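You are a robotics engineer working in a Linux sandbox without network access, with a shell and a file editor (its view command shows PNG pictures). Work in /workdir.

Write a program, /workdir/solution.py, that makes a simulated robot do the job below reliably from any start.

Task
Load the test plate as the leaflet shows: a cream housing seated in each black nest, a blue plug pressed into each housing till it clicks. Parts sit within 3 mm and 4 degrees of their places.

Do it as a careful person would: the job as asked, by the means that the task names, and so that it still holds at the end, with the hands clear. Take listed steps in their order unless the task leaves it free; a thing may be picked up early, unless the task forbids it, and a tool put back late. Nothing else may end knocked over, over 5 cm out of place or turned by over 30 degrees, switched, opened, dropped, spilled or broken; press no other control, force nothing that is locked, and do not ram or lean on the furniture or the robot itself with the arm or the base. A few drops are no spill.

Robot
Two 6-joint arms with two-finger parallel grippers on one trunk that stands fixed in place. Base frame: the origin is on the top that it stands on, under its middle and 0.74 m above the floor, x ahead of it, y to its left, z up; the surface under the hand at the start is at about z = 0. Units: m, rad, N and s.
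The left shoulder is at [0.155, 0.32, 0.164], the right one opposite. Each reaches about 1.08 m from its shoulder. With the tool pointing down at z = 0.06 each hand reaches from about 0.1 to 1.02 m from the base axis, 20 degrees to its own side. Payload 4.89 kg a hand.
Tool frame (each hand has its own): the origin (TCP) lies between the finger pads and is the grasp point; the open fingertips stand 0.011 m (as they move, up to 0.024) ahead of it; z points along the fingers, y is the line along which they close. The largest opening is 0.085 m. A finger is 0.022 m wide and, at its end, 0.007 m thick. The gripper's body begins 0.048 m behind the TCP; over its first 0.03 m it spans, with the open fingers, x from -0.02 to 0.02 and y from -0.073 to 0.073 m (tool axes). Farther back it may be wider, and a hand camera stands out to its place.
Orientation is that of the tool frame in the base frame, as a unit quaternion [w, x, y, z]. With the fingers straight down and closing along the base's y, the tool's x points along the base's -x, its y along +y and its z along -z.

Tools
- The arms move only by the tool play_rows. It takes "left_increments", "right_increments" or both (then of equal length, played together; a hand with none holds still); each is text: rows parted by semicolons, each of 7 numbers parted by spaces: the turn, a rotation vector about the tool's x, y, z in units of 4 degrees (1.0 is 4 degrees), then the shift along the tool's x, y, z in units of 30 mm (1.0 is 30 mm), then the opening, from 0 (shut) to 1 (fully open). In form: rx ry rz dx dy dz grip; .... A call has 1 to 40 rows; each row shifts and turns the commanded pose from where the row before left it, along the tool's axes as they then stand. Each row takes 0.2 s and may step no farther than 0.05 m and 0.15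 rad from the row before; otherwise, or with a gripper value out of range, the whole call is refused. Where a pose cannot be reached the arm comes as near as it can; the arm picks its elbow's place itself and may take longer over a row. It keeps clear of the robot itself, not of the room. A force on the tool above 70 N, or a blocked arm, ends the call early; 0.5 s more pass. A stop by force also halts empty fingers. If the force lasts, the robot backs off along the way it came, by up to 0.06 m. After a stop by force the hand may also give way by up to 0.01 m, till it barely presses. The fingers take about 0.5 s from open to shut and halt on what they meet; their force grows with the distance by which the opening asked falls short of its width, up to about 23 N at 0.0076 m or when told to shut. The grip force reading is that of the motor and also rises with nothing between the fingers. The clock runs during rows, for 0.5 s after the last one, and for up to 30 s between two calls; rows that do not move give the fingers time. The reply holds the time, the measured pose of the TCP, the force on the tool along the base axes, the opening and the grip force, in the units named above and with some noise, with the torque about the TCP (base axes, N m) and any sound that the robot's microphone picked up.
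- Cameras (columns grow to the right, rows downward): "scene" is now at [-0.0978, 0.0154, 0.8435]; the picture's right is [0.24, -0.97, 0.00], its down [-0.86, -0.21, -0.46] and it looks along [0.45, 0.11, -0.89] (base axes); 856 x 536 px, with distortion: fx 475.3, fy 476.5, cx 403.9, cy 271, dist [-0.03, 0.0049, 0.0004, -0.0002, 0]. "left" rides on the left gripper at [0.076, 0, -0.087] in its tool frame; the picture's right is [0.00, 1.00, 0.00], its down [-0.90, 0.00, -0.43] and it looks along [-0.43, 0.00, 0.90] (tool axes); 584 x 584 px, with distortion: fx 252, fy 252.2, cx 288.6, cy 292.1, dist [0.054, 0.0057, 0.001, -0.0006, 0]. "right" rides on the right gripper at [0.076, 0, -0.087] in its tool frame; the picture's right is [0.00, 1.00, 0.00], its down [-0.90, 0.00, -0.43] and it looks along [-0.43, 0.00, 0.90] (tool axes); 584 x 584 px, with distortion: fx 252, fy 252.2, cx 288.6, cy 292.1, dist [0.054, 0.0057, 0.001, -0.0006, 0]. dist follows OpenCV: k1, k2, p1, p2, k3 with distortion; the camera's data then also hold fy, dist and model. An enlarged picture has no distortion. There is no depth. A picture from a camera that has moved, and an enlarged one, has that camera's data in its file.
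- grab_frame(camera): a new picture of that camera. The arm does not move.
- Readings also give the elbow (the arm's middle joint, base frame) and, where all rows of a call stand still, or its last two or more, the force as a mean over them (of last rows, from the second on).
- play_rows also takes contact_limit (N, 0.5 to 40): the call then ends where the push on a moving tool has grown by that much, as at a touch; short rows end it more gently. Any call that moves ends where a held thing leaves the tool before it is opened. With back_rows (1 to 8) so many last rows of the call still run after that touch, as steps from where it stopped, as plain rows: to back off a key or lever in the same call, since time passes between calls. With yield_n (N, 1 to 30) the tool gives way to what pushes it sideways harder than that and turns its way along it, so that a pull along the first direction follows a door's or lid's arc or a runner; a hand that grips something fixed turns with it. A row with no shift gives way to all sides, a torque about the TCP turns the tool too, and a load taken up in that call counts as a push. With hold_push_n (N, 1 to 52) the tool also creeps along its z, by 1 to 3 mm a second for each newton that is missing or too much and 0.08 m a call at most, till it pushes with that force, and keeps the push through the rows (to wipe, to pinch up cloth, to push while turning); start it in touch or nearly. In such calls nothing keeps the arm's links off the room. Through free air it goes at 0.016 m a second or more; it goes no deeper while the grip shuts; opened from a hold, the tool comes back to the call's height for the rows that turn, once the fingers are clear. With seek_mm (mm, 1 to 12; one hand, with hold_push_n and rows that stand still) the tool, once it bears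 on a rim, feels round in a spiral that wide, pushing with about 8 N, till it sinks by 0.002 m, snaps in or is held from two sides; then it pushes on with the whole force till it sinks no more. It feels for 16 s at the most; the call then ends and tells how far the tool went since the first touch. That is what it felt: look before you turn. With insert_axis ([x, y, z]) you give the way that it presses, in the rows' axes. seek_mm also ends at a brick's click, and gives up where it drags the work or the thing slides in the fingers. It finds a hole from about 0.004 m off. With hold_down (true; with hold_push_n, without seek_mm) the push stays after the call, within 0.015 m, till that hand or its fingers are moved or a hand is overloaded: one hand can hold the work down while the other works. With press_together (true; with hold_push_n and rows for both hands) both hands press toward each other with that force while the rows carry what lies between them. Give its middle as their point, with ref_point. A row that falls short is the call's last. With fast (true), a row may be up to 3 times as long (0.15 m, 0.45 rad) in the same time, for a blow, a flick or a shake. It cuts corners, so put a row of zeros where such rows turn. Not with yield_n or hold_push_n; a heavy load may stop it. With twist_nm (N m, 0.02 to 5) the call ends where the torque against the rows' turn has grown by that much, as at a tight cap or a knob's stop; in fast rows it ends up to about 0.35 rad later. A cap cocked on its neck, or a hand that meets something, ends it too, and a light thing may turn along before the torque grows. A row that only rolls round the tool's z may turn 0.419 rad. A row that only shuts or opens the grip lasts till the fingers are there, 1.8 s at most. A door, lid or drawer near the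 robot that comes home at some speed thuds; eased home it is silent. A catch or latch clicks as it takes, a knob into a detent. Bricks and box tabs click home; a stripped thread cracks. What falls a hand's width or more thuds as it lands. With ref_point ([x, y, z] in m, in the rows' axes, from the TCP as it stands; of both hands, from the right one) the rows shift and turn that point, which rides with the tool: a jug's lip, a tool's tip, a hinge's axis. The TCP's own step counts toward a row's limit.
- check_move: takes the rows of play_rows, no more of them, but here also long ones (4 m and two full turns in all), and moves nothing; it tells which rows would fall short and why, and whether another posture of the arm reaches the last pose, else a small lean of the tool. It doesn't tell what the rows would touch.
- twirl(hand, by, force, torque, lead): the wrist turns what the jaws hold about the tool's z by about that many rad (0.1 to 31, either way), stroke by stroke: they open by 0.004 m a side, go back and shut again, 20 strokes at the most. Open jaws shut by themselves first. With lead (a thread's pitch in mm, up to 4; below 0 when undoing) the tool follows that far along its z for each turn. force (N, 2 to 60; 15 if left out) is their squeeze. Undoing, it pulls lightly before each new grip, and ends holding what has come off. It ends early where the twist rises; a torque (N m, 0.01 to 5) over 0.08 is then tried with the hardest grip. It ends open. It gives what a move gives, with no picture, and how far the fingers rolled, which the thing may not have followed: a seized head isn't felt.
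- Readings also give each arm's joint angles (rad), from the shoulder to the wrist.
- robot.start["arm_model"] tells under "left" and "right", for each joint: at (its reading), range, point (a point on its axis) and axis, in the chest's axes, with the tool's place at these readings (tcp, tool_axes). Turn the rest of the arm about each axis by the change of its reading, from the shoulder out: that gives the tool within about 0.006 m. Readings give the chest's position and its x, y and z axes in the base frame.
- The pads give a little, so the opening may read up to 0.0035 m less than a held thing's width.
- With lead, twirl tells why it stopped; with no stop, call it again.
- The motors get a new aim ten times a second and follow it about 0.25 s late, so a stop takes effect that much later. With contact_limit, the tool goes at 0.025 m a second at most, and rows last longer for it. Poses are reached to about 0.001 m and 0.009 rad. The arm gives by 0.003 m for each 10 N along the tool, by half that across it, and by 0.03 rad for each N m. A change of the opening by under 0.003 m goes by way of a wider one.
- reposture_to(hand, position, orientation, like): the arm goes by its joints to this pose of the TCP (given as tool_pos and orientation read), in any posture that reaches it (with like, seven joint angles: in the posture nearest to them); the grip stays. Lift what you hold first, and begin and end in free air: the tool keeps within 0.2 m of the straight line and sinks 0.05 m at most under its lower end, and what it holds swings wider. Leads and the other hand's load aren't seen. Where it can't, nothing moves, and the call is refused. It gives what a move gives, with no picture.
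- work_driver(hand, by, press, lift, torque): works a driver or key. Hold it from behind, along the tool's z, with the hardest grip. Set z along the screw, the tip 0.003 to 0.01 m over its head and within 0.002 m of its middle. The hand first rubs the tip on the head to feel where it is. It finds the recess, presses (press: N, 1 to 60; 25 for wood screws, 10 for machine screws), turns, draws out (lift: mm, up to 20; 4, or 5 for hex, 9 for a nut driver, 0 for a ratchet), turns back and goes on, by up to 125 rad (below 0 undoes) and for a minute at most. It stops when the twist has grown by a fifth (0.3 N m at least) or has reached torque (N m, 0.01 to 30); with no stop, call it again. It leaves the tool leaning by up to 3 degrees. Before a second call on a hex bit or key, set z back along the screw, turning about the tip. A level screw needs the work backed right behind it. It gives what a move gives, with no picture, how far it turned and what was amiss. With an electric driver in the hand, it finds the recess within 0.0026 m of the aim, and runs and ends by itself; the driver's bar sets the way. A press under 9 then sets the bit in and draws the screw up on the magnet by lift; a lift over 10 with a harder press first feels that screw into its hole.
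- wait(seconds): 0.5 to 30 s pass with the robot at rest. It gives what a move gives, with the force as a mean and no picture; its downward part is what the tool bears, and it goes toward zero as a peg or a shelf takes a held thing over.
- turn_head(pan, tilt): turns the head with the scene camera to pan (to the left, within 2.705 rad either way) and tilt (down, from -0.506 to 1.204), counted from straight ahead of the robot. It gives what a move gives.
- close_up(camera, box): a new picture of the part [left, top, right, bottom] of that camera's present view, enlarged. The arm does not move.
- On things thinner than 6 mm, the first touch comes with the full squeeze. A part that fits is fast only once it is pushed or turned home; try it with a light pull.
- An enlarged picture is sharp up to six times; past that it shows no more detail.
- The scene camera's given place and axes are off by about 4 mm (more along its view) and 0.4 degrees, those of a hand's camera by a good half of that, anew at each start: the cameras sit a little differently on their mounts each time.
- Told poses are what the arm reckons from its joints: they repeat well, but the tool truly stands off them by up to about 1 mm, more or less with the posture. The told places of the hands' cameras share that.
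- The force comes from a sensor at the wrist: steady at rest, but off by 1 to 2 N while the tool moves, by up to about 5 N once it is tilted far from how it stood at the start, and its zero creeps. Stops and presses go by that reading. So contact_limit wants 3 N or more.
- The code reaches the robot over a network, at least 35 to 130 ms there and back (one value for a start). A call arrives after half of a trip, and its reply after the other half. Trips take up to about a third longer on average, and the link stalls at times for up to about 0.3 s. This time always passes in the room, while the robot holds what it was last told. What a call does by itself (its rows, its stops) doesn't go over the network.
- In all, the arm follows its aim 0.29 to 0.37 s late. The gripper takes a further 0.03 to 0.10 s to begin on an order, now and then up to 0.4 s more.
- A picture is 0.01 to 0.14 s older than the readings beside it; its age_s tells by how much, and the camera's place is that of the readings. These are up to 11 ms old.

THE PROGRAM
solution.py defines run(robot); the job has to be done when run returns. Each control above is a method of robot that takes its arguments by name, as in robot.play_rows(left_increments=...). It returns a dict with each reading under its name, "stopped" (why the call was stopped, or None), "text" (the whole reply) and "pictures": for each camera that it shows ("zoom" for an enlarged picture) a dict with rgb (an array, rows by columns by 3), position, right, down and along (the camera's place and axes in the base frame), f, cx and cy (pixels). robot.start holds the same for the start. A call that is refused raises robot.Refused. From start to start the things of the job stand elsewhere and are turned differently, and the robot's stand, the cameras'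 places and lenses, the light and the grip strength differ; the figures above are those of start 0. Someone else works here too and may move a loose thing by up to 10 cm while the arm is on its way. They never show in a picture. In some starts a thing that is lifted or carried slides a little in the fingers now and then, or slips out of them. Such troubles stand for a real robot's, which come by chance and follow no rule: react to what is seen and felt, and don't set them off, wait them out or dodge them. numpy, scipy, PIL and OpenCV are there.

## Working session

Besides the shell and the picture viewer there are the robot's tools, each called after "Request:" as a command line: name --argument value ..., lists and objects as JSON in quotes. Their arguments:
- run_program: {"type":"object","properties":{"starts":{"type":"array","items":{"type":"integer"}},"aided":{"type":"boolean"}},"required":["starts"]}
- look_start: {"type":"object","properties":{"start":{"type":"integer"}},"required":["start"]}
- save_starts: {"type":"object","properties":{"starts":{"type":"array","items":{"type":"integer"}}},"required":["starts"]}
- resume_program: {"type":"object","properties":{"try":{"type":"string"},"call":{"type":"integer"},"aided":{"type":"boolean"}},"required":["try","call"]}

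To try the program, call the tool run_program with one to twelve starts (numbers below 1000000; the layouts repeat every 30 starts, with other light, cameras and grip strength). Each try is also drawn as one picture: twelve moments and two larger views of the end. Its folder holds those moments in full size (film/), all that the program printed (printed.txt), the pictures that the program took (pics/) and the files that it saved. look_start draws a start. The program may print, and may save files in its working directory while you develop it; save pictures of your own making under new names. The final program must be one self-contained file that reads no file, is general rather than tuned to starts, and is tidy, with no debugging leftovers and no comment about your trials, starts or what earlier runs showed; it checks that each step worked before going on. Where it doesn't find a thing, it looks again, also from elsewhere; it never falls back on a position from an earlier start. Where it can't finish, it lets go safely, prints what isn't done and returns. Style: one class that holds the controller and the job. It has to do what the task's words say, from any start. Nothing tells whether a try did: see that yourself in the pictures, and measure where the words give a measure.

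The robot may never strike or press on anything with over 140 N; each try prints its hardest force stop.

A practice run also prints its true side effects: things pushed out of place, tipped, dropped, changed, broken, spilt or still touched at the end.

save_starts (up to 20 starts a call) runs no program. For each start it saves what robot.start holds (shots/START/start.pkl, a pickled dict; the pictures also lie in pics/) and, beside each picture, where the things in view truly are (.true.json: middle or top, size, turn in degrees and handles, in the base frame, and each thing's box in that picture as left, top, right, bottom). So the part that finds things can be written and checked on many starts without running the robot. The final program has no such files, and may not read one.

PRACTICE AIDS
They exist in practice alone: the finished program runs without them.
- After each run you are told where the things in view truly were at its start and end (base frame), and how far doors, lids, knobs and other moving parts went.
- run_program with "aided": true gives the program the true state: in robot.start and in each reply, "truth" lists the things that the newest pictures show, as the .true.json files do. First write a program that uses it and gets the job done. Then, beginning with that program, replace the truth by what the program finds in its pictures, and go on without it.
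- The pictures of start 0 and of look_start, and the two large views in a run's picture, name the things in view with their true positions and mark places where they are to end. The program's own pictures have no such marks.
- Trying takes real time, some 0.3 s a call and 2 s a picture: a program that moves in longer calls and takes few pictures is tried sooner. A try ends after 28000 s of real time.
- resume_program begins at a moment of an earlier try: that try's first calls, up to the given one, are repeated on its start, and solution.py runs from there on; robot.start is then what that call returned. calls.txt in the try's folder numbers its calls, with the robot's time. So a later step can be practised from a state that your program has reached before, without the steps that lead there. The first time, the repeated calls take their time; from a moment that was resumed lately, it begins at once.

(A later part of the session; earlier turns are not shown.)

```bash
cd /workdir/dev; wc -l p*.py tap.py final.py; cat mk.sh; cat p9_job.py
```

```text
   283 p1_geom.py
    86 p1_pose.py
   114 p2_shape.py
   235 p3_arm.py
   109 p4_see.py
   266 p5_fit.py
   104 p6_kind.py
   134 p7_plan.py
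    48 p8_base.py
   594 p9_job.py
    34 pb.py
   135 tap.py
  1642 final.py
  3784 total
cd /workdir/dev
cat p1_pose.py p2_shape.py p3_arm.py p4_see.py p5_fit.py p6_kind.py p7_plan.py > core.py
cat core.py p9_job.py > final.py
cat final.py tap.py > ../solution.py
# ---------------------------------------------------------------- the job

UNSEEN_ROOM = [solid([[(0.4, -2, 0), (2, 2, 0.28)], [(0.66, -2, 0), (2, 2, 2)], [(-2, -2, 0), (2, -0.59, 2)]])]
TOUCH = 6
ROUGH = 6 * MM
LEAST_WORTH = 0.18
GOOD_WORTH = 0.4
AWKWARD = 2.4


class PlateLoader:
    """Finds the plate and the parts, seats three housings and presses a plug into each."""

    def __init__(self, robot):
        self.robot, self.reading = robot, robot.start
        self.random = np.random.default_rng(0)
        self.grip = {hand: 1.0 for hand in SIDE}
        self.mats = {}
        self.mounts = dict.fromkeys(SIDE, Record(offset=np.zeros(3), agreement=0.6))
        self.fixtures = UNSEEN_ROOM
        self.scenery = []
        self.plate = self.bare = self.allowed = self.last_seen = None
        self.parts = []
        self.held = None
        self.clicked = False

    # ------------------------------------------------------------ moving

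    def tool(self, hand):
        w, x, y, z = self.reading[hand + "_orientation"]
        return pose(Rotation.from_quat([x, y, z, w]).as_matrix(), self.reading[hand + "_tool_pos"])

    def joints(self, hand):
        return solve(hand, self.tool(hand))[0]

    def postures(self):
        return {hand: self.joints(hand) for hand in SIDE}

    def opening(self, hand):
        return self.reading[hand + "_opening"]

    def play(self, hand, poses, **guards):
        """Takes the tool through the poses. False if a touch that the guards ask for ends the move."""
        for first in range(0, len(poses), 39):
            stretch = np.array([self.tool(hand), *poses[first:first + 39], poses[:first + 39][-1]])
            steps = inverse(stretch[:-1]) @ stretch[1:]
            rows = np.c_[rotation_of(steps) / (4 * DEGREE), steps[:, :3, 3] / 0.03, [self.grip[hand]] * len(steps)]
            text = "; ".join(" ".join(f"{value:.5f}" for value in row) for row in rows)
            self.reading = self.robot.play_rows(**{hand + "_increments": text}, **guards)
            stopped = self.reading["stopped"]
            self.clicked |= "snap" in self.reading["text"]
            if self.held and self.is_lost():
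                raise RuntimeError(f"the {self.held.part.kind.name} has slipped out")
            if stopped and (not guards or "its limit" in stopped or "blocked" in stopped):
                raise RuntimeError(stopped)
            if stopped:
                return False
        return True

    def is_lost(self):
        return (self.opening(self.held.hand) < self.held.width - 8 * MM
                or "left the tool" in (self.reading["stopped"] or ""))

    def line(self, hand, goal, step=0.02, **guards):
        return self.play(hand, straight(self.tool(hand), goal, step), **guards)

    def set_grip(self, hand, opening):
        if self.grip[hand] != opening / WIDEST:
            self.grip[hand] = opening / WIDEST
            self.play(hand, [self.tool(hand)])

    def room(self, without=None):
        """All that an arm must keep off, apart from the bench and the other arm."""
        parts = [part for part in self.parts if part is not without and not (self.held and part is self.held.part)]
        return TRUNK + self.fixtures + obstacles_of(parts)

    def travel(self, hand, goal):
        """Takes the arm to a posture by a free way; a part is carried low and gently."""
        balls = gripper_balls(self.opening(hand))
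        loaded = self.held and self.held.hand == hand
        if loaded:
            balls = np.vstack([balls, carried(self.held.part.kind.balls, self.held.pose)])
        obstacles = self.room() + [floor(0.025)] + arm_rods(OTHER[hand], self.joints(OTHER[hand]))
        way = route(hand, self.joints(hand), goal, lambda joints: clearance(hand, joints, balls, obstacles),
                    6 if loaded else -1, self.random)
        if way is None:
            raise RuntimeError(f"no free way for the {hand} arm")
        step, poses = 0.025 if loaded else 0.04, []
        for start, end in zip(way, way[1:]):
            fine = forward(hand, [start, *sweep(start, end, 0.004)])[0]
            distance, angle = apart(fine[:-1], fine[1:])
            run = np.cumsum(np.maximum(distance / step, angle / 0.13))
            marks = np.searchsorted(run, np.linspace(0, run[-1], int(run[-1]) + 2)[1:-1])
            poses += [*fine[marks + 1], fine[-1], fine[-1]]
        self.play(hand, poses)
        if apart(self.tool(hand), poses[-1])[0] > 0.015:
            raise RuntimeError(f"the {hand} arm fell short")

    def park(self, hand, posture):
        if np.abs(self.joints(hand) - posture).max() > 0.03:
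            self.travel(hand, posture)

    def back_off(self, hand, distance):
        """Draws the open hand back along its own axis, as far as it is free to."""
        poses = straight(self.tool(hand), self.tool(hand) @ shift(z=-distance), 0.015)
        gaps = clearance(hand, solve(hand, poses), gripper_balls(self.opening(hand)), TRUNK + self.fixtures)
        count = np.argmax(np.r_[gaps, -1] < min(gaps[0], 0) - MM)
        self.play(hand, poses[:count])

    # ------------------------------------------------------------ looking

    def view_of(self, camera, picture):
        view = make_view(picture, self.mats.get(camera, MAT))
        if camera in SIDE:
            tool = self.tool(camera)
            if self.mounts[camera].agreement < 0.78 and self.opening(camera) > WIDEST - MM:
                self.mounts[camera] = max(self.mounts[camera], mount_error(view, tool), key=lambda m: m.agreement)
            view.eye -= tool[:3, :3] @ self.mounts[camera].offset
        return masked(view, [part for hand in SIDE for part in robot_solids(hand, self.tool(hand), self.opening(hand))])

    def look(self, camera):
        self.reading = self.robot.wait(seconds=0.5)
        picture = self.robot.grab_frame(camera=camera)["pictures"][camera]
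        mat = mat_colour(picture["rgb"])
        if mat is not None:
            self.mats[camera] = mat
        return self.view_of(camera, picture)

    def zoom(self, camera, view, points):
        """An enlarged view of some points in the camera's present view."""
        pixels, _ = project(view, points)
        box = np.clip([pixels.min(0) - 12, pixels.max(0) + 12], 0, view.clear.shape[::-1])
        return self.view_of(camera, self.robot.close_up(camera=camera, box=box.astype(int).ravel().tolist())["pictures"]["zoom"])

    def face(self, point, eyes=()):
        """Brings a hand's camera near a point, away from earlier eyes. Gives that hand, or None."""
        look = plan_look(point, eyes, self.room() + [floor(0.06)], self.postures(), self.random)
        if look is None:
            return None
        self.park(OTHER[look.hand], look.postures[OTHER[look.hand]])
        self.set_grip(look.hand, WIDEST)
        self.travel(look.hand, look.postures[look.hand])
        return look.hand

    def look_at(self, point, eyes=()):
        """A list with the view of a point from near, or an empty one where no camera gets there."""
        camera = self.face(point, eyes)
        return [self.look(camera)] if camera else []

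    def things(self, without=None):
        """All that is known to show in the pictures, as convex solids with their colours."""
        return self.scenery + [(points, part.kind.colour) for part in self.parts if part is not without
                               for points in solids_of(part.kind.model, part.pose)]

    def clear_for(self, view, part, colour="none"):
        """The view without all that stands before a part, and without the other things of a colour."""
        return uncovered(among(view, self.things(part)), middle_of(part), colour)

    def look_round(self):
        """First views of the bench. The left shoulder keeps still: it is low enough to hit a housing."""
        for hand in SIDE:
            self.line(hand, shift(z=max(0.4 - self.tool(hand)[2, 3], 0)) @ self.tool(hand), 0.04)
        self.travel("right", hanging("right", 0, 0.3, 0.62))
        swing, views = self.joints("left")[0], []
        for hand, posture in (("left", hanging("left", swing, 0.4, 0.42, 2.9)),
                              ("left", hanging("left", swing, 0.27, 0.62, -QUARTER))):
            self.travel(hand, posture)
            views.append(self.look(hand))
        views.append(self.look("scene"))
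        self.travel("left", hanging("left", swing, 0.27, 0.62))
        for T in (shift(0.4, 0, 0.42) @ turn(z=2.6), shift(0.27, 0.1, 0.33)):
            self.travel("right", solve("right", T @ DOWN)[0])
            views.append(self.look("right"))
        return views

    def map_bench(self, views):
        """Finds the plate, the leaflet and the bare mat. True if the plate shows clearly."""
        self.plate, agreement = find_plate(views)
        leaflet, _ = find_leaflet(views, self.plate)
        mat = np.max([colour_on(BENCH, view, "mat")[0] for view in views], 0) > 0.8
        mat = ndimage.binary_opening(mat, np.ones((3, 3))) & (BENCH[..., 1] > self.plate[1, 3] - 0.42)
        if not mat.any():
            return False
        low, high = np.percentile(BENCH[mat], [0.2, 99.8], axis=0)
        self.allowed = ((BENCH > low - 0.01) & (BENCH < high + 0.01)).all(2)
        self.bare = mat & (BENCH[..., 1] > self.plate[1, 3] - 0.34)
        self.fixtures = fixtures_of(self.plate, leaflet, max(high[0] - 0.02, self.plate[0, 3] + 0.3))
        self.scenery = [(solids_of(BOARD, leaflet)[0], "cream blue")]
        self.scenery += [(upright, "") for upright in solids_of(PLATE, self.plate)[4::4]]
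        self.last_seen = self.plate[:3, 3]
        return agreement > 0.4

    def missing(self):
        return [kind for kind in (HOUSINGS, PLUGS) if sum(part.kind is kind for part in self.parts) < 3]

    def levels_at(self, spot):
        """The heights on which a part may lie near a spot: the bench, or the plate and its nests."""
        x, y, _ = place(inverse(self.plate), spot)
        return (0, 0.012, 0.031) if -0.15 < x < 0.09 and abs(y) < 0.19 else (0,)

    def find_parts(self, views, tumbled=False):
        """Adds the parts that the views show and that aren't known yet."""
        for kind in self.missing():
            tried = []
            while kind in self.missing() and len(tried) < (3 if tumbled else 8):
                views = [among(view, self.things()) for view in views]
                rest = [masked(view, [points for points, _ in view.things]) for view in views]
                spots = [spot for spot in likely_spots(kind, rest, self.allowed)
                         if all(length(spot - other) > 0.03 for other in tried)]
                if not spots:
                    break
                tried.append(spots[0])
                levels = self.levels_at(spots[0])
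                found = identify(kind, kind.rests, spots[0], levels, views, kind.reach)
                if tumbled and found[1] < GOOD_WORTH:
                    found = better(found, identify(kind, kind.tumbles, spots[0], levels[::2], views, kind.reach))
                balls = carried(kind.balls, found[0])
                if found[1] > LEAST_WORTH and room_gaps(balls[:, :3], 0.3 * balls[:, 3], obstacles_of(self.parts)).min() > 0:
                    self.parts.append(new_part(kind, found[0], ROUGH))

    def survey(self):
        views = self.look_round()
        self.map_bench(views)
        self.find_parts(views)
        for _ in range(3):
            views += self.look_at(place(self.plate, (0.03, 0, 0.03)))
            if self.map_bench(views):
                return
        raise RuntimeError("the plate can't be made out")

    def search_parts(self):
        """Looks over the bench, outward from where a part was last seen, till all six are known."""
        spots = [self.plate[:3, 3] + (x, y, 0) for x in (-0.27, -0.05, 0.14) for y in (-0.3, -0.1, 0.1, 0.3)]
        views = []
        for spot in [self.last_seen, *sorted(spots, key=lambda spot: length(spot - self.last_seen))]:
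            if self.missing():
                spot = (*spot[:2], 0.08 if HOUSINGS in self.missing() else 0.02)
                views = views[-1:] or self.look_at(spot)
                views += self.look_at(spot, [view.eye for view in views])
                self.find_parts(views, tumbled=True)

    def lose(self, part):
        """Forgets a part, which may have fallen and may have knocked others."""
        self.parts = [other for other in self.parts if other is not part]
        self.last_seen = part.pose[:3, 3]
        for other in self.parts:
            if part.kind is HOUSINGS and length((other.pose - part.pose)[:2, 3]) < 0.2:
                other.margin = ROUGH

    def locate(self, part, view, reaches, enough):
        """The part's pose in a view: as it was thought to lie, else any way up within the reaches."""
        kind, views, spot = part.kind, [among(view, self.things(part))], middle_of(part)
        found, levels = refit(kind, part.pose, views), self.levels_at(spot)
        for reach in reaches:
            if found[1] < enough:
                found = better(found, identify(kind, kind.rests, spot, levels, views, reach))
        if found[1] < enough / 2:
            found = better(found, identify(kind, kind.tumbles, spot, levels[::2], views, reaches[0]))
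        if found[1] < LEAST_WORTH:
            self.lose(part)
            raise RuntimeError(f"the {kind.name} isn't where it was")
        return spun_like(found[0], part.pose) if kind is PLUGS else found[0]

    def settle_plug(self, plug, view):
        """A plug's size tells its distance only roughly: slides it along the line of sight onto what it lies on."""
        if angle_between(plug.pose[:3, 2], UP) < 4 * DEGREE:
            plug.pose = spun_like(shift(*plug.pose[:3, 3]), plug.pose)
        lowest = place(plug.pose, PLUG.points)[:, 2].min()
        spot = place(inverse(self.plate), middle_of(plug))[:2]
        under = ((PLATE.boxes[:, 0, :2] < spot) & (spot < PLATE.boxes[:, 1, :2])).all(1)
        air = lowest - max([top for top in PLATE.boxes[under, 1, 2] if top < lowest + 4 * MM], default=0)
        sight = middle_of(plug) - view.eye
        plug.pose = shift(*sight / -sight[2] * (air - MM if air < 0.013 else 5 * MM)) @ plug.pose

    def find_again(self, part, camera):
        """Measures a part anew from near; it may have been moved or may have toppled."""
        view = self.look(camera)
        part.pose, part.margin = self.locate(part, view, (part.kind.reach, 0.11), GOOD_WORTH), MM
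        if part.kind is HOUSINGS:
            part.pose, _ = polish(HOUSING, part.pose, self.clear_for(view, part), LOOSE, part.pose)
< truncated lines 300-337 >
...(self, part, goals, hands=SIDE):
        return plan_moves(part, goals, self.room(part), self.postures(), hands)

    def moves_later(self, part, nests):
        """Ways to bring a part to its next place once some more nests are loaded."""
        waiting = [self.place_of(kind, nest) for kind, nest in self.open_places()
                   if kind is part.kind and not (kind is HOUSINGS and nest in nests)]
        done = [other for other in self.parts if other.nest is not None]
        done += [new_part(HOUSINGS, self.place_of(HOUSINGS, nest), 1.5 * MM) for nest in nests]
        postures = self.postures()
        for hand, nest in itertools.product(SIDE, nests):
            over = solve(hand, shift(z=0.1) @ self.place_of(HOUSINGS, nest) @ DOWN)[0]
            postures[hand] = postures[hand] if np.isnan(over).any() else over
        return plan_moves(part, waiting[:1] if part.kind is HOUSINGS else waiting[-1:],
                          TRUNK + self.fixtures + obstacles_of(done), postures)

    def free_stands(self, part, stands):
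        """Poses on bare mat, clear of all things and of the low shoulders, the nearest to the plate first."""
        spare = ndimage.distance_transform_edt(self.bare) * CELL
        spots = BENCH[::5, ::5][spare[::5, ::5] > 0.03]
        spots = spots[np.min([length((spots - shoulder_of(hand))[:, :2]) for hand in SIDE], 0) > 0.29]
        room, poses = self.room(part), [part.pose]
        for spot in spots[np.argsort(length(spots - self.plate[:3, 3]))]:
            for T in shift(*spot) @ stands:
                balls = carried(part.kind.balls, T)
                cells = (balls[:, 1::-1] - BENCH[0, 0, 1::-1]).T / CELL
                if (all(length(T[:3, 3] - other[:3, 3]) > 0.07 or apart(T, other)[1] > 0.1 for other in poses)
                        and (ndimage.map_coordinates(spare, cells, order=0) > balls[:, 3] + 0.008).all()
                        and room_gaps(balls[:, :3], balls[:, 3], room).min() > 0.025):
                    poses.append(T)
        return poses[1:101]

    def plan_setting_down(self, part):
        """A move that stands a part where it can be taken at any time, or at least stands it better."""
        nests = [nest for kind, nest in self.open_places() if kind is HOUSINGS]
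        nests = nests if part.kind is PLUGS else nests[:-1]
        upright = angle_between(part.pose[:3, 2], UP) < 0.3
        for number, stands in enumerate(part.kind.stands[:1 if upright else None]):
            for move in self.moves_now(part, self.free_stands(part, stands))[:25]:
                if number or any(later.cost < AWKWARD - 0.6 for later in self.moves_later(new_part(part.kind, move.goal), nests)):
                    return Record(**vars(move), nest=None)
        return None

    def choose_move(self):
        """The next move: it fills the next place, unless that would shut in a part that is still loose."""
        kind, nest = self.open_places()[0]
        blocking = self.in_the_way(kind, nest)
        best, least, shut_in = None, np.inf, blocking or self.loose(kind)
        for part in self.loose(kind):
            if any(other is not part for other in blocking):
                continue
            for move in self.moves_now(part, [self.place_of(kind, nest)])[:1]:
                others = [other for other in self.loose() if other is not part and kind is HOUSINGS]
                later = [min([later.cost for later in self.moves_later(other, [nest])] + [5]) for other in others]
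                if move.cost + sum(later) < least:
                    best, least = Record(**vars(move), nest=nest), move.cost + sum(later)
                    shut_in = [other for other, cost in zip(others, later) if cost > AWKWARD]
        for part in sorted(shut_in, key=lambda part: part.handled):
            move = self.plan_setting_down(part) if part.handled < (3 if best else 7) else None
            if move:
                return move
        return best

    # ------------------------------------------------------------ handling

    def approach(self, move):
        """Brings the open hand over the part and measures it; gives the move for where it truly lies."""
        part, hand, grasps = move.part, move.hand, move.part.kind.grasps
        for _ in range(4):
            self.park(OTHER[hand], move.postures[OTHER[hand]])
            self.set_grip(hand, grasps.opening[move.first])
            self.travel(hand, solve(hand, part.pose @ grasps.tool[move.first] @ shift(z=-part.kind.hover))[0])
            self.find_again(part, hand)
            moves = plan_moves(part, [move.goal], self.room(part), self.postures(), [hand], move.first)
            if not moves:
                break
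            move = Record(**moves[0].__dict__, nest=move.nest)
            hover = part.pose @ grasps.tool[move.first] @ shift(z=-part.kind.hover)
            distance, angle = apart(self.tool(hand), hover)
            if distance < 0.02 and angle < 0.2 and np.abs(self.joints(OTHER[hand]) - move.postures[OTHER[hand]]).max() < 0.03:
                self.set_grip(hand, grasps.opening[move.first])
                self.line(hand, hover)
                return move
        raise RuntimeError(f"the {part.kind.name} can't be taken as planned")

    def pick(self, move):
        part, hand, grasps = move.part, move.hand, move.part.kind.grasps
        grasp = part.pose @ grasps.tool[move.first]
        if not self.line(hand, grasp, 0.01, contact_limit=TOUCH):
            if apart(self.tool(hand), grasp)[0] > 5 * MM:
                raise RuntimeError(f"the hand met something over the {part.kind.name}")
            self.line(hand, self.tool(hand) @ shift(z=-2 * MM))
        self.set_grip(hand, 0)
        if abs(self.opening(hand) + MM - grasps.width[move.first]) > 0.07 * grasps.width[move.first] + 2 * MM:
            raise RuntimeError(f"the {part.kind.name} isn't held as it should be")
        self.held = Record(hand=hand, part=part, pose=inverse(grasps.tool[move.second]), width=self.opening(hand),
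                           opening=grasps.opening[move.first], origin=self.tool(hand), lift=move.lift)
        self.play(hand, straight(self.tool(hand), shift(z=0.025) @ grasp, 0.01)
                  + straight(shift(z=0.025) @ grasp, move.lift, 0.015))

    def measure_held(self, view):
        """Measures how the part sits in the fingers; it can slide and tip between the pads."""
        held, kind, tool = self.held, self.held.part.kind, self.tool(self.held.hand)
        held.part.pose = start = tool @ held.pose
        view, spread = self.clear_for(view, held.part, kind.colour), (0.02, 0.2, 0.02, 0.01, 0.002, 0.01)
        rough, _ = fit(kind.model, start, [view], spread, WIDE, kind.colour, tool)
        T, agreement = best_of(polish(kind.model, T, view, spread, tool) for T in (start, rough))
        if agreement < 0.45:
            raise RuntimeError(f"the {kind.name} can't be made out in the hand")
        held.part.pose = spun_like(T, start) if kind is PLUGS else T
        held.pose = inverse(tool) @ held.part.pose

    def measure_plate(self, view):
        """Measures the plate anew, so that the arm's small error is the same for part and nest."""
        view = masked(view, [points for part in self.parts for points in solids_of(part.kind.model, part.pose)])
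        T, agreement = fit(PLATE, self.plate, [view], LEVEL, (6, 4, 3, 2, 2, 1.5))
        if agreement < 0.3 or apart(T, self.plate)[0] > 8 * MM:
            raise RuntimeError("the plate can't be made out")
        self.plate = T
        self.fixtures[0] = solid(PLATE.boxes, T)

    def bring(self, T, step, **guards):
        """Moves the held part straight to a pose."""
        return self.line(self.held.hand, T @ inverse(self.held.pose), step, **guards)

    def ease(self, T):
        """Moves the held part to a pose through what should be free air; at a touch it goes back."""
        outset = self.tool(self.held.hand)
        if not self.bring(T, 0.01, contact_limit=TOUCH):
            self.line(self.held.hand, outset, 0.01)
            raise RuntimeError(f"the {self.held.part.kind.name} has met something")

    def height_over(self, T):
        return (self.tool(self.held.hand) @ self.held.pose)[2, 3] - T[2, 3]

    def seat_housing(self, nest, view):
        hand = self.held.hand
        self.measure_held(view)
        self.measure_plate(view)
        seat = self.place_of(HOUSINGS, nest)
        self.ease(shift(z=0.04) @ seat @ shift(x=6 * MM))
        for x, y in ((0.5, 0), (0.5, 0), (2, 0), (0.5, 1.5), (0.5, -1.5), (-0.7, 0)):
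            aim = seat @ shift(x * MM, y * MM)
            self.ease(shift(z=0.016) @ aim @ shift(x=1.5 * MM))
            self.bring(shift(z=-5 * MM) @ aim, 0.003, contact_limit=TOUCH)
            if self.height_over(seat) < 2.5 * MM:
                return
            self.line(hand, shift(z=0.01) @ self.tool(hand))
            self.measure_held(self.look(hand))
        raise RuntimeError("the housing doesn't go into its nest")

    def press_plug(self, nest, view):
        hand, plug, housing = self.held.hand, self.held.part, self.home(HOUSINGS, nest)
        plug.pose = self.tool(hand) @ self.held.pose
        if not self.is_in_place(housing, view):
            raise RuntimeError("the housing has left its place")
        close = self.zoom(hand, view, np.vstack([place(T, 1.5 * PLUG.points) for T in (plug.pose, housing.pose @ PORT)]))
        self.measure_held(close)
        housing.pose, _ = fit(HOUSING, housing.pose, [self.clear_for(close, housing, HOUSINGS.colour)],
                              (1e-4, 1e-4, 0.003, 0.002, 0.002, 1e-5), (2, 1.5, 1, 1))
        port = spun_like(housing.pose @ PORT, plug.pose)
        self.ease(shift(z=0.03) @ port)
        self.ease(shift(z=0.013) @ port)
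        self.clicked = False
        self.bring(shift(z=-8 * MM) @ port, 0.002, contact_limit=16)
        if not self.clicked:
            axis = (self.tool(hand)[:3, :3].T @ -port[:3, 2]).round(4).tolist()
            self.play(hand, [self.tool(hand)] * 8, hold_push_n=20, seek_mm=4, insert_axis=axis)
        if not self.clicked:
            raise RuntimeError("the plug hasn't clicked")

    def is_in_place(self, part, view):
        """Measures a part against its place; one that is off counts as loose again."""
        self.measure_plate(view)
        aim = self.plate @ SEATS[part.nest] if part.kind is HOUSINGS else self.place_of(PLUGS, part.nest)
        view = self.clear_for(view, part, part.kind.colour)
        part.pose, agreement = fit(part.kind.model, aim, [view], (1e-4, 1e-4, 0.03, 0.005, 0.005, 1e-5), FINE)
        distance, angle = apart(part.pose, aim)
        if (agreement < 0.33 or coloured_share(part.kind, part.pose, view) < 0.7
                or distance > part.kind.leeway or angle > 4 * DEGREE):
            part.nest, part.margin = None, ROUGH
        return part.nest is not None

    def let_go(self):
        held, self.held = self.held, None
        held.part.pose, held.part.margin = self.tool(held.hand) @ held.pose, MM
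        held.part.handled += 1
        self.set_grip(held.hand, held.opening)
        self.back_off(held.hand, held.part.kind.hover)

    def put(self, move):
        part, hand = move.part, move.hand
        self.travel(hand, solve(hand, move.hover)[0])
        view = self.look(hand)
        if move.nest is None:
            self.measure_held(view)
            goal = spun_like(move.goal, part.pose) if part.kind is PLUGS else move.goal
            self.ease(shift(z=0.012) @ goal)
            self.bring(shift(z=-6 * MM) @ goal, 0.003, contact_limit=4)
        elif part.kind is HOUSINGS:
            self.seat_housing(move.nest, view)
        else:
            self.press_plug(move.nest, view)
        self.let_go()
        part.nest, part.doubts = move.nest, dict.fromkeys(SIDE, 0.0)
        if move.nest is None:
            self.find_again(part, hand)
        elif not self.is_in_place(part, self.look(hand)):
            raise RuntimeError(f"the {part.kind.name} hasn't stayed in its place")

    def recover(self, hand):
        """After a setback: a part still held goes back to where it was, and the hand comes clear."""
        if self.held and not self.is_lost():
            if self.tool(hand)[2, 3] > 0.06:
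                self.line(hand, shift(z=0.025) @ self.tool(hand), 0.01, contact_limit=TOUCH)
            self.travel(hand, solve(hand, self.held.lift)[0])
            self.line(hand, shift(z=0.025) @ self.held.origin)
            self.line(hand, shift(z=-3 * MM) @ self.held.origin, 0.004, contact_limit=4)
            self.let_go()
            return
        if self.held:
            self.held.part.pose = self.tool(hand) @ self.held.pose
            self.lose(self.held.part)
            self.held = None
        self.set_grip(hand, min(max(self.opening(hand) + 0.025, self.grip[hand] * WIDEST), WIDEST))
        if self.tool(hand)[2, 3] < 0.24:
            self.back_off(hand, 0.24 - self.tool(hand)[2, 3])

    def next_move(self):
        """The next move, or None where there is none even after a close look at the loose parts."""
        while True:
            self.search_parts()
            self.look_over([part for part in self.parts if part.nest is not None])
            move = self.choose_move()
            if move or not self.look_over(self.loose()):
                return move

    def load(self):
        """Fills the places one by one; after a setback it tries again, rather with another grasp."""
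        for _ in range(30):
            move = None
            try:
                move = self.next_move() if self.open_places() else None
                if move is None:
                    return
                move = self.approach(move)
                self.pick(move)
                self.put(move)
            except (RuntimeError, self.robot.Refused) as setback:
                print("setback:", setback)
                if move:
                    doubt = 0.4 * self.random.random(len(move.part.kind.grasps.cost))
                    doubt[move.first] += 0.4
                    move.part.doubts[move.hand] += doubt
                    self.recover(move.hand)

    def stand_clear(self):
        """Sets down what is still held, right where it is, and raises both arms."""
        if self.held:
            self.line(self.held.hand, shift(z=-0.3) @ self.tool(self.held.hand), 0.005, contact_limit=4)
            self.let_go()
        for hand in SIDE:
            self.park(hand, parkings(hand, self.joints(hand)[0], self.room())[0])

    def work(self):
        for stages in ((self.survey, self.load), (self.stand_clear,)):
            try:
                for stage in stages:
                    stage()
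            except (RuntimeError, ValueError, self.robot.Refused) as trouble:
                print("can't go on:", trouble)
        for kind, nest in self.open_places():
            print(f"not done: no {kind.name} in nest {nest + 1}")


def run(robot):
    PlateLoader(robot).work()
```

```bash
cd /workdir/dev; sed -n 296,340p p9_job.py; cat p1_pose.py p2_shape.py
```

```text
    # ------------------------------------------------------------ choosing

    def loose(self, kind=None):
        return [part for part in self.parts if part.nest is None and (kind is None or part.kind is kind)]

    def home(self, kind, nest):
        return next((part for part in self.parts if part.kind is kind and part.nest == nest), None)

    def open_places(self):
        """The places still to fill, in the leaflet's order: (kind of part, nest)."""
        return [(kind, nest) for kind in (HOUSINGS, PLUGS) for nest in range(3) if not self.home(kind, nest)]

    def place_of(self, kind, nest):
        housing = self.home(HOUSINGS, nest)
        seat = housing.pose if housing else self.plate @ SEATS[nest]
        return seat @ PORT if kind is PLUGS else seat

    def in_the_way(self, kind, nest):
        """The loose parts that lie where a part is to go."""
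        balls = carried(kind.balls, self.place_of(kind, nest))
        return [part for part in self.loose() if room_gaps(balls[:, :3], balls[:, 3], obstacles_of([part])).min() < 2 * MM]

    def moves_now(self, part, goals, hands=SIDE):
        return plan_moves(part, goals, self.room(part), self.postures(), hands)

    def moves_later(self, part, nests):
        """Ways to bring a part to its next place once some more nests are loaded."""
        waiting = [self.place_of(kind, nest) for kind, nest in self.open_places()
                   if kind is part.kind and not (kind is HOUSINGS and nest in nests)]
        done = [other for other in self.parts if other.nest is not None]
        done += [new_part(HOUSINGS, self.place_of(HOUSINGS, nest), 1.5 * MM) for nest in nests]
        postures = self.postures()
        for hand, nest in itertools.product(SIDE, nests):
            over = solve(hand, shift(z=0.1) @ self.place_of(HOUSINGS, nest) @ DOWN)[0]
            postures[hand] = postures[hand] if np.isnan(over).any() else over
        return plan_moves(part, waiting[:1] if part.kind is HOUSINGS else waiting[-1:],
                          TRUNK + self.fixtures + obstacles_of(done), postures)

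    def free_stands(self, part, stands):
        """Poses on bare mat, clear of all things and of the low shoulders, the nearest to the plate first."""
        spare = ndimage.distance_transform_edt(self.bare) * CELL
        spots = BENCH[::5, ::5][spare[::5, ::5] > 0.03]
        spots = spots[np.min([length((spots - shoulder_of(hand))[:, :2]) for hand in SIDE], 0) > 0.29]
        room, poses = self.room(part), [part.pose]
        for spot in spots[np.argsort(length(spots - self.plate[:3, 3]))]:
"""Loads the test plate: a housing into each nest, then a plug into each housing."""
import itertools
from types import SimpleNamespace as Record

import cv2
import numpy as np
from scipy import ndimage
from scipy.sparse import csr_matrix
from scipy.sparse.csgraph import dijkstra
from scipy.spatial import ConvexHull
from scipy.spatial.distance import cdist
from scipy.spatial.transform import Rotation

MM = 0.001
DEGREE = np.pi / 180
AHEAD, LEFT, UP = np.eye(3)


# ---------------------------------------------------------------- poses

def length(v):
    return np.linalg.norm(v, axis=-1)


def unit(v):
    return np.asarray(v, float) / np.maximum(length(v), 1e-12)[..., None]


def wrap(angle):
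    return (angle + np.pi) % (2 * np.pi) - np.pi


def pose(rotation, position):
    T = np.tile(np.eye(4), np.shape(position)[:-1] + (1, 1))
    T[..., :3, :3], T[..., :3, 3] = rotation, position
    return T


def shift(x=0.0, y=0.0, z=0.0):
    return pose(np.eye(3), (x, y, z))


def turn(x=0.0, y=0.0, z=0.0):
    return pose(cv2.Rodrigues(np.array([x, y, z], float))[0], (0, 0, 0))


def inverse(T):
    return np.linalg.inv(T)


def place(T, points):
    return np.asarray(points, float) @ T[:3, :3].T + T[:3, 3]


def rotation_of(T):
    return Rotation.from_matrix(T[..., :3, :3]).as_rotvec()


def heading(T):
    return np.arctan2(T[1, 0], T[0, 0])


def angle_between(a, b):
    return np.arccos(np.clip((a * b).sum(-1), -1, 1))


def apart(A, B):
    """Distance and angle between two poses."""
    return length((A - B)[..., :3, 3]), length(rotation_of(inverse(A) @ B))


def spun_like(T, other):
    """The pose with T's place and z axis that is turned least from the other pose."""
    about = np.cross(other[:3, 2], T[:3, 2])
    return pose((turn(*unit(about) * angle_between(other[:3, 2], T[:3, 2])) @ other)[:3, :3], T[:3, 3])


def straight(A, B, step):
    """Poses on the straight way from A (left out) to B."""
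    distance, angle = apart(A, B)
    count = int(max(distance / step, angle / (3 * step))) + 1
    about = rotation_of(inverse(A) @ B)
    return [pose((A @ turn(*about * s))[:3, :3], A[:3, 3] + s * (B - A)[:3, 3])
            for s in np.arange(1, count + 1) / count]


# ---------------------------------------------------------------- shapes (drawn in mm)

def block(x, y, z):
    return list(itertools.product(x, y, z))


def rounded(x, y, radius, heights):
    """Upright prism on a rectangle with round corners."""
    corners = [(x[1] - radius, y[1] - radius), (x[0] + radius, y[1] - radius),
               (x[0] + radius, y[0] + radius), (x[1] - radius, y[0] + radius)]
    return [(cx + radius * np.cos(a), cy + radius * np.sin(a), z)
            for k, (cx, cy) in enumerate(corners)
            for a in (k + np.arange(4) / 3) * np.pi / 2 for z in heights]


def turned(axis, centre, *sections):
    """Round body along an axis; each section is (place on the axis, radius)."""
    return [np.insert(np.add(centre, radius * np.array([np.cos(a), np.sin(a)])), axis, along)
            for along, radius in sections for a in np.arange(24) * np.pi / 12]


def shape(solids, soft=(), circles=(), spacing=2.5):
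    """Model made of convex solids, with points along every edge that a picture may show.

    Edges of soft solids show in outline only. Circles are marks on a face:
    (axis, side that faces out, centre, place on the axis, radius).
    An edge row holds point, direction, both face normals and whether it is sharp.
    """
    rows, planes, corners = [], [], []
    for number, points in enumerate([*solids, *soft]):
        points = np.array(points, float)
        hull = ConvexHull(points)
        corners.append(points[hull.vertices] * MM)
        planes.append(np.unique(hull.equations.round(5), axis=0) * (1, 1, 1, MM))
        for face, neighbours in enumerate(hull.neighbors):
            for opposite, other in enumerate(neighbours):
                first, second = hull.equations[[face, other], :3]
                if other < face or first @ second > 0.9995:
                    continue
                a, b = points[np.delete(hull.simplices[face], opposite)]
                count = max(1, round(length(b - a) / spacing))
                sharp = number < len(solids) and first @ second < 0.75
                rows += [[*(a + (b - a) * (k + 0.5) / count) * MM, *unit(b - a), *first, *second, sharp]
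                         for k in range(count)]
    for axis, side, centre, along, radius in circles:
        normal = np.eye(3)[axis] * side
        for a in np.linspace(0, 2 * np.pi, max(10, int(9 * radius / spacing)), endpoint=False):
            spoke = np.insert([np.cos(a), np.sin(a)], axis, 0)
            point = np.insert(np.array(centre, float), axis, along) + radius * spoke
            rows.append([*point * MM, *np.cross(normal, spoke), *normal, *normal, True])
    points = np.vstack(corners)
    return Record(edges=np.array(rows), planes=planes, corners=corners, points=points,
                  middle=(points.min(0) + points.max(0)) / 2, size=np.ptp(points, axis=0),
                  boxes=np.array([(part.min(0), part.max(0)) for part in corners]))


# Housing: origin under the middle of its foot, x toward the connector, the tube at -x.
HOUSING = shape(
    solids=[
        [(x, y, z) for x, z in ((45.2, 0), (9.8, 0), (0, 4), (-11, 14), (45.2, 14)) for y in (-23.5, 23.5)],
        block((-22, 45.5), (-22.6, 22.6), (33, 66.3)),
        block((-22, 11.7), (-23.8, 23.8), (62.7, 66.5)),
        block((47, 72.5), (-12.9, 12.9), (90.8, 92.3)),
        *(block((71.2, 73.5), (side * y, side * (y + 2.3)), z)
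          for side in (1, -1) for y, z in ((15.7, (11, 68.5)), (11.9, (67, 92.6)))),
        block((-57.5, -22), (-22.8, 22.8), (65, 66.8)),
        turned(0, (0, 70.3), (-73.5, 19.2), (-68.7, 19.2)),
        turned(2, (-4.9, 0), (66, 14.5), (80.6, 14.5)),
    ],
    soft=[
        block((47, 72.5), (-17, 17), (11, 67.3)),
        block((47, 72), (-12.8, 12.8), (60, 92)),
        rounded((-70.5, 46), (-25.3, 25.3), 7, (19.8, 32.8)) + rounded((-70.5, 46), (-23.5, 23.5), 5, (14.3,)),
        rounded((-22, 46), (-26, 26), 4, (32, 45.3)),
        turned(0, (0, 70.3), (-68.7, 18), (-32.4, 17.5), (-17.5, 11)),
        rounded((11.3, 45.2), (-15, 15), 4, (66, 83)) + rounded((12.8, 45.2), (-13, 13), 3, (85.5,)),
        turned(1, (45.3, 97.1), (7.5, 7.3), (11.2, 7.3)) + block((38, 52.6), (7.5, 11.2), (85,)),
    ],
    circles=[(2, 1, (-4.9, 0), 80.6, 11.5), (0, -1, (0, 70.3), -73.5, 15.2),
             (2, 1, (69, -9.7), 94.5, 1.6), (2, 1, (69, 9.7), 94.5, 1.6)])

# Plug: origin under the middle of its spigot.
PLUG = shape(
    solids=[],
    soft=[turned(2, (0, 0), (7.5, 14.35), (8.8, 14.35), (10, 13.8)),
          turned(2, (0, 0), (0, 9.6), (2, 10.9), (7.5, 10.9)),
          turned(2, (0, 0), (10, 8.8), (25, 8.8), (26, 7.9))],
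    circles=[(2, 1, (0, 0), 26, 7.9), (2, 1, (0, 0), 10, 13.8)], spacing=1.5)

# Plate: origin on the bench under the middle nest's screws, x toward the uprights.
NEST_Y = (110, 0, -110)
PLATE = shape(
    solids=[rounded((-126.5, 0), (-174, 174), 46, (0, 12)) + block((72,), (-174, 174), (0, 12))]
    + [np.add(solid, (0, y, 0)) for y in NEST_Y for solid in (
        rounded((-68.5, 54.5), (-33.6, 33.6), 3, (12, 30)),
        block((32.5, 54.5), (11, 33.6), (30, 43.3)),
        block((32.5, 54.5), (-33.6, -11), (30, 43.3)),
        block((54.8, 62), (-33.6, 33.6), (12, 133.3)))],
    circles=[mark for y in NEST_Y for mark in (
        (2, 1, (0, y - 12), 30.3, 3.1), (2, 1, (0, y + 12), 30.3, 3.1), (0, -1, (y, 101.5), 54.5, 17.3))],
    spacing=4)
NEST_TOPS = shape([block((-68.5, 54.5), (y - 33.6, y + 33.6), (28, 30)) for y in NEST_Y], spacing=50)

# The pads of the open fingers, in the tool frame.
PADS = shape([[(x, side * y, z)
               for x, inner, tip in ((11.2, 44, 9.3), (7.7, 43.8, 12.5), (-7.3, 42.8, 12.5), (-10.8, 42.6, 9.3))
               for y in (inner, 49.2) for z in (tip, -25)] for side in (1, -1)], spacing=1.5)

# Leaflet: origin under the middle of its lower edge, from which it leans back along x.
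BOARD = shape([[(x + thick, y, z) for x, z in ((0, 0), (150, 264)) for y in (-210, 210) for thick in (0, 2)]],
              spacing=10)
BOARD_FOOT = shape([block((0, 100), (-210, 210), (0, 1))], spacing=50)
```

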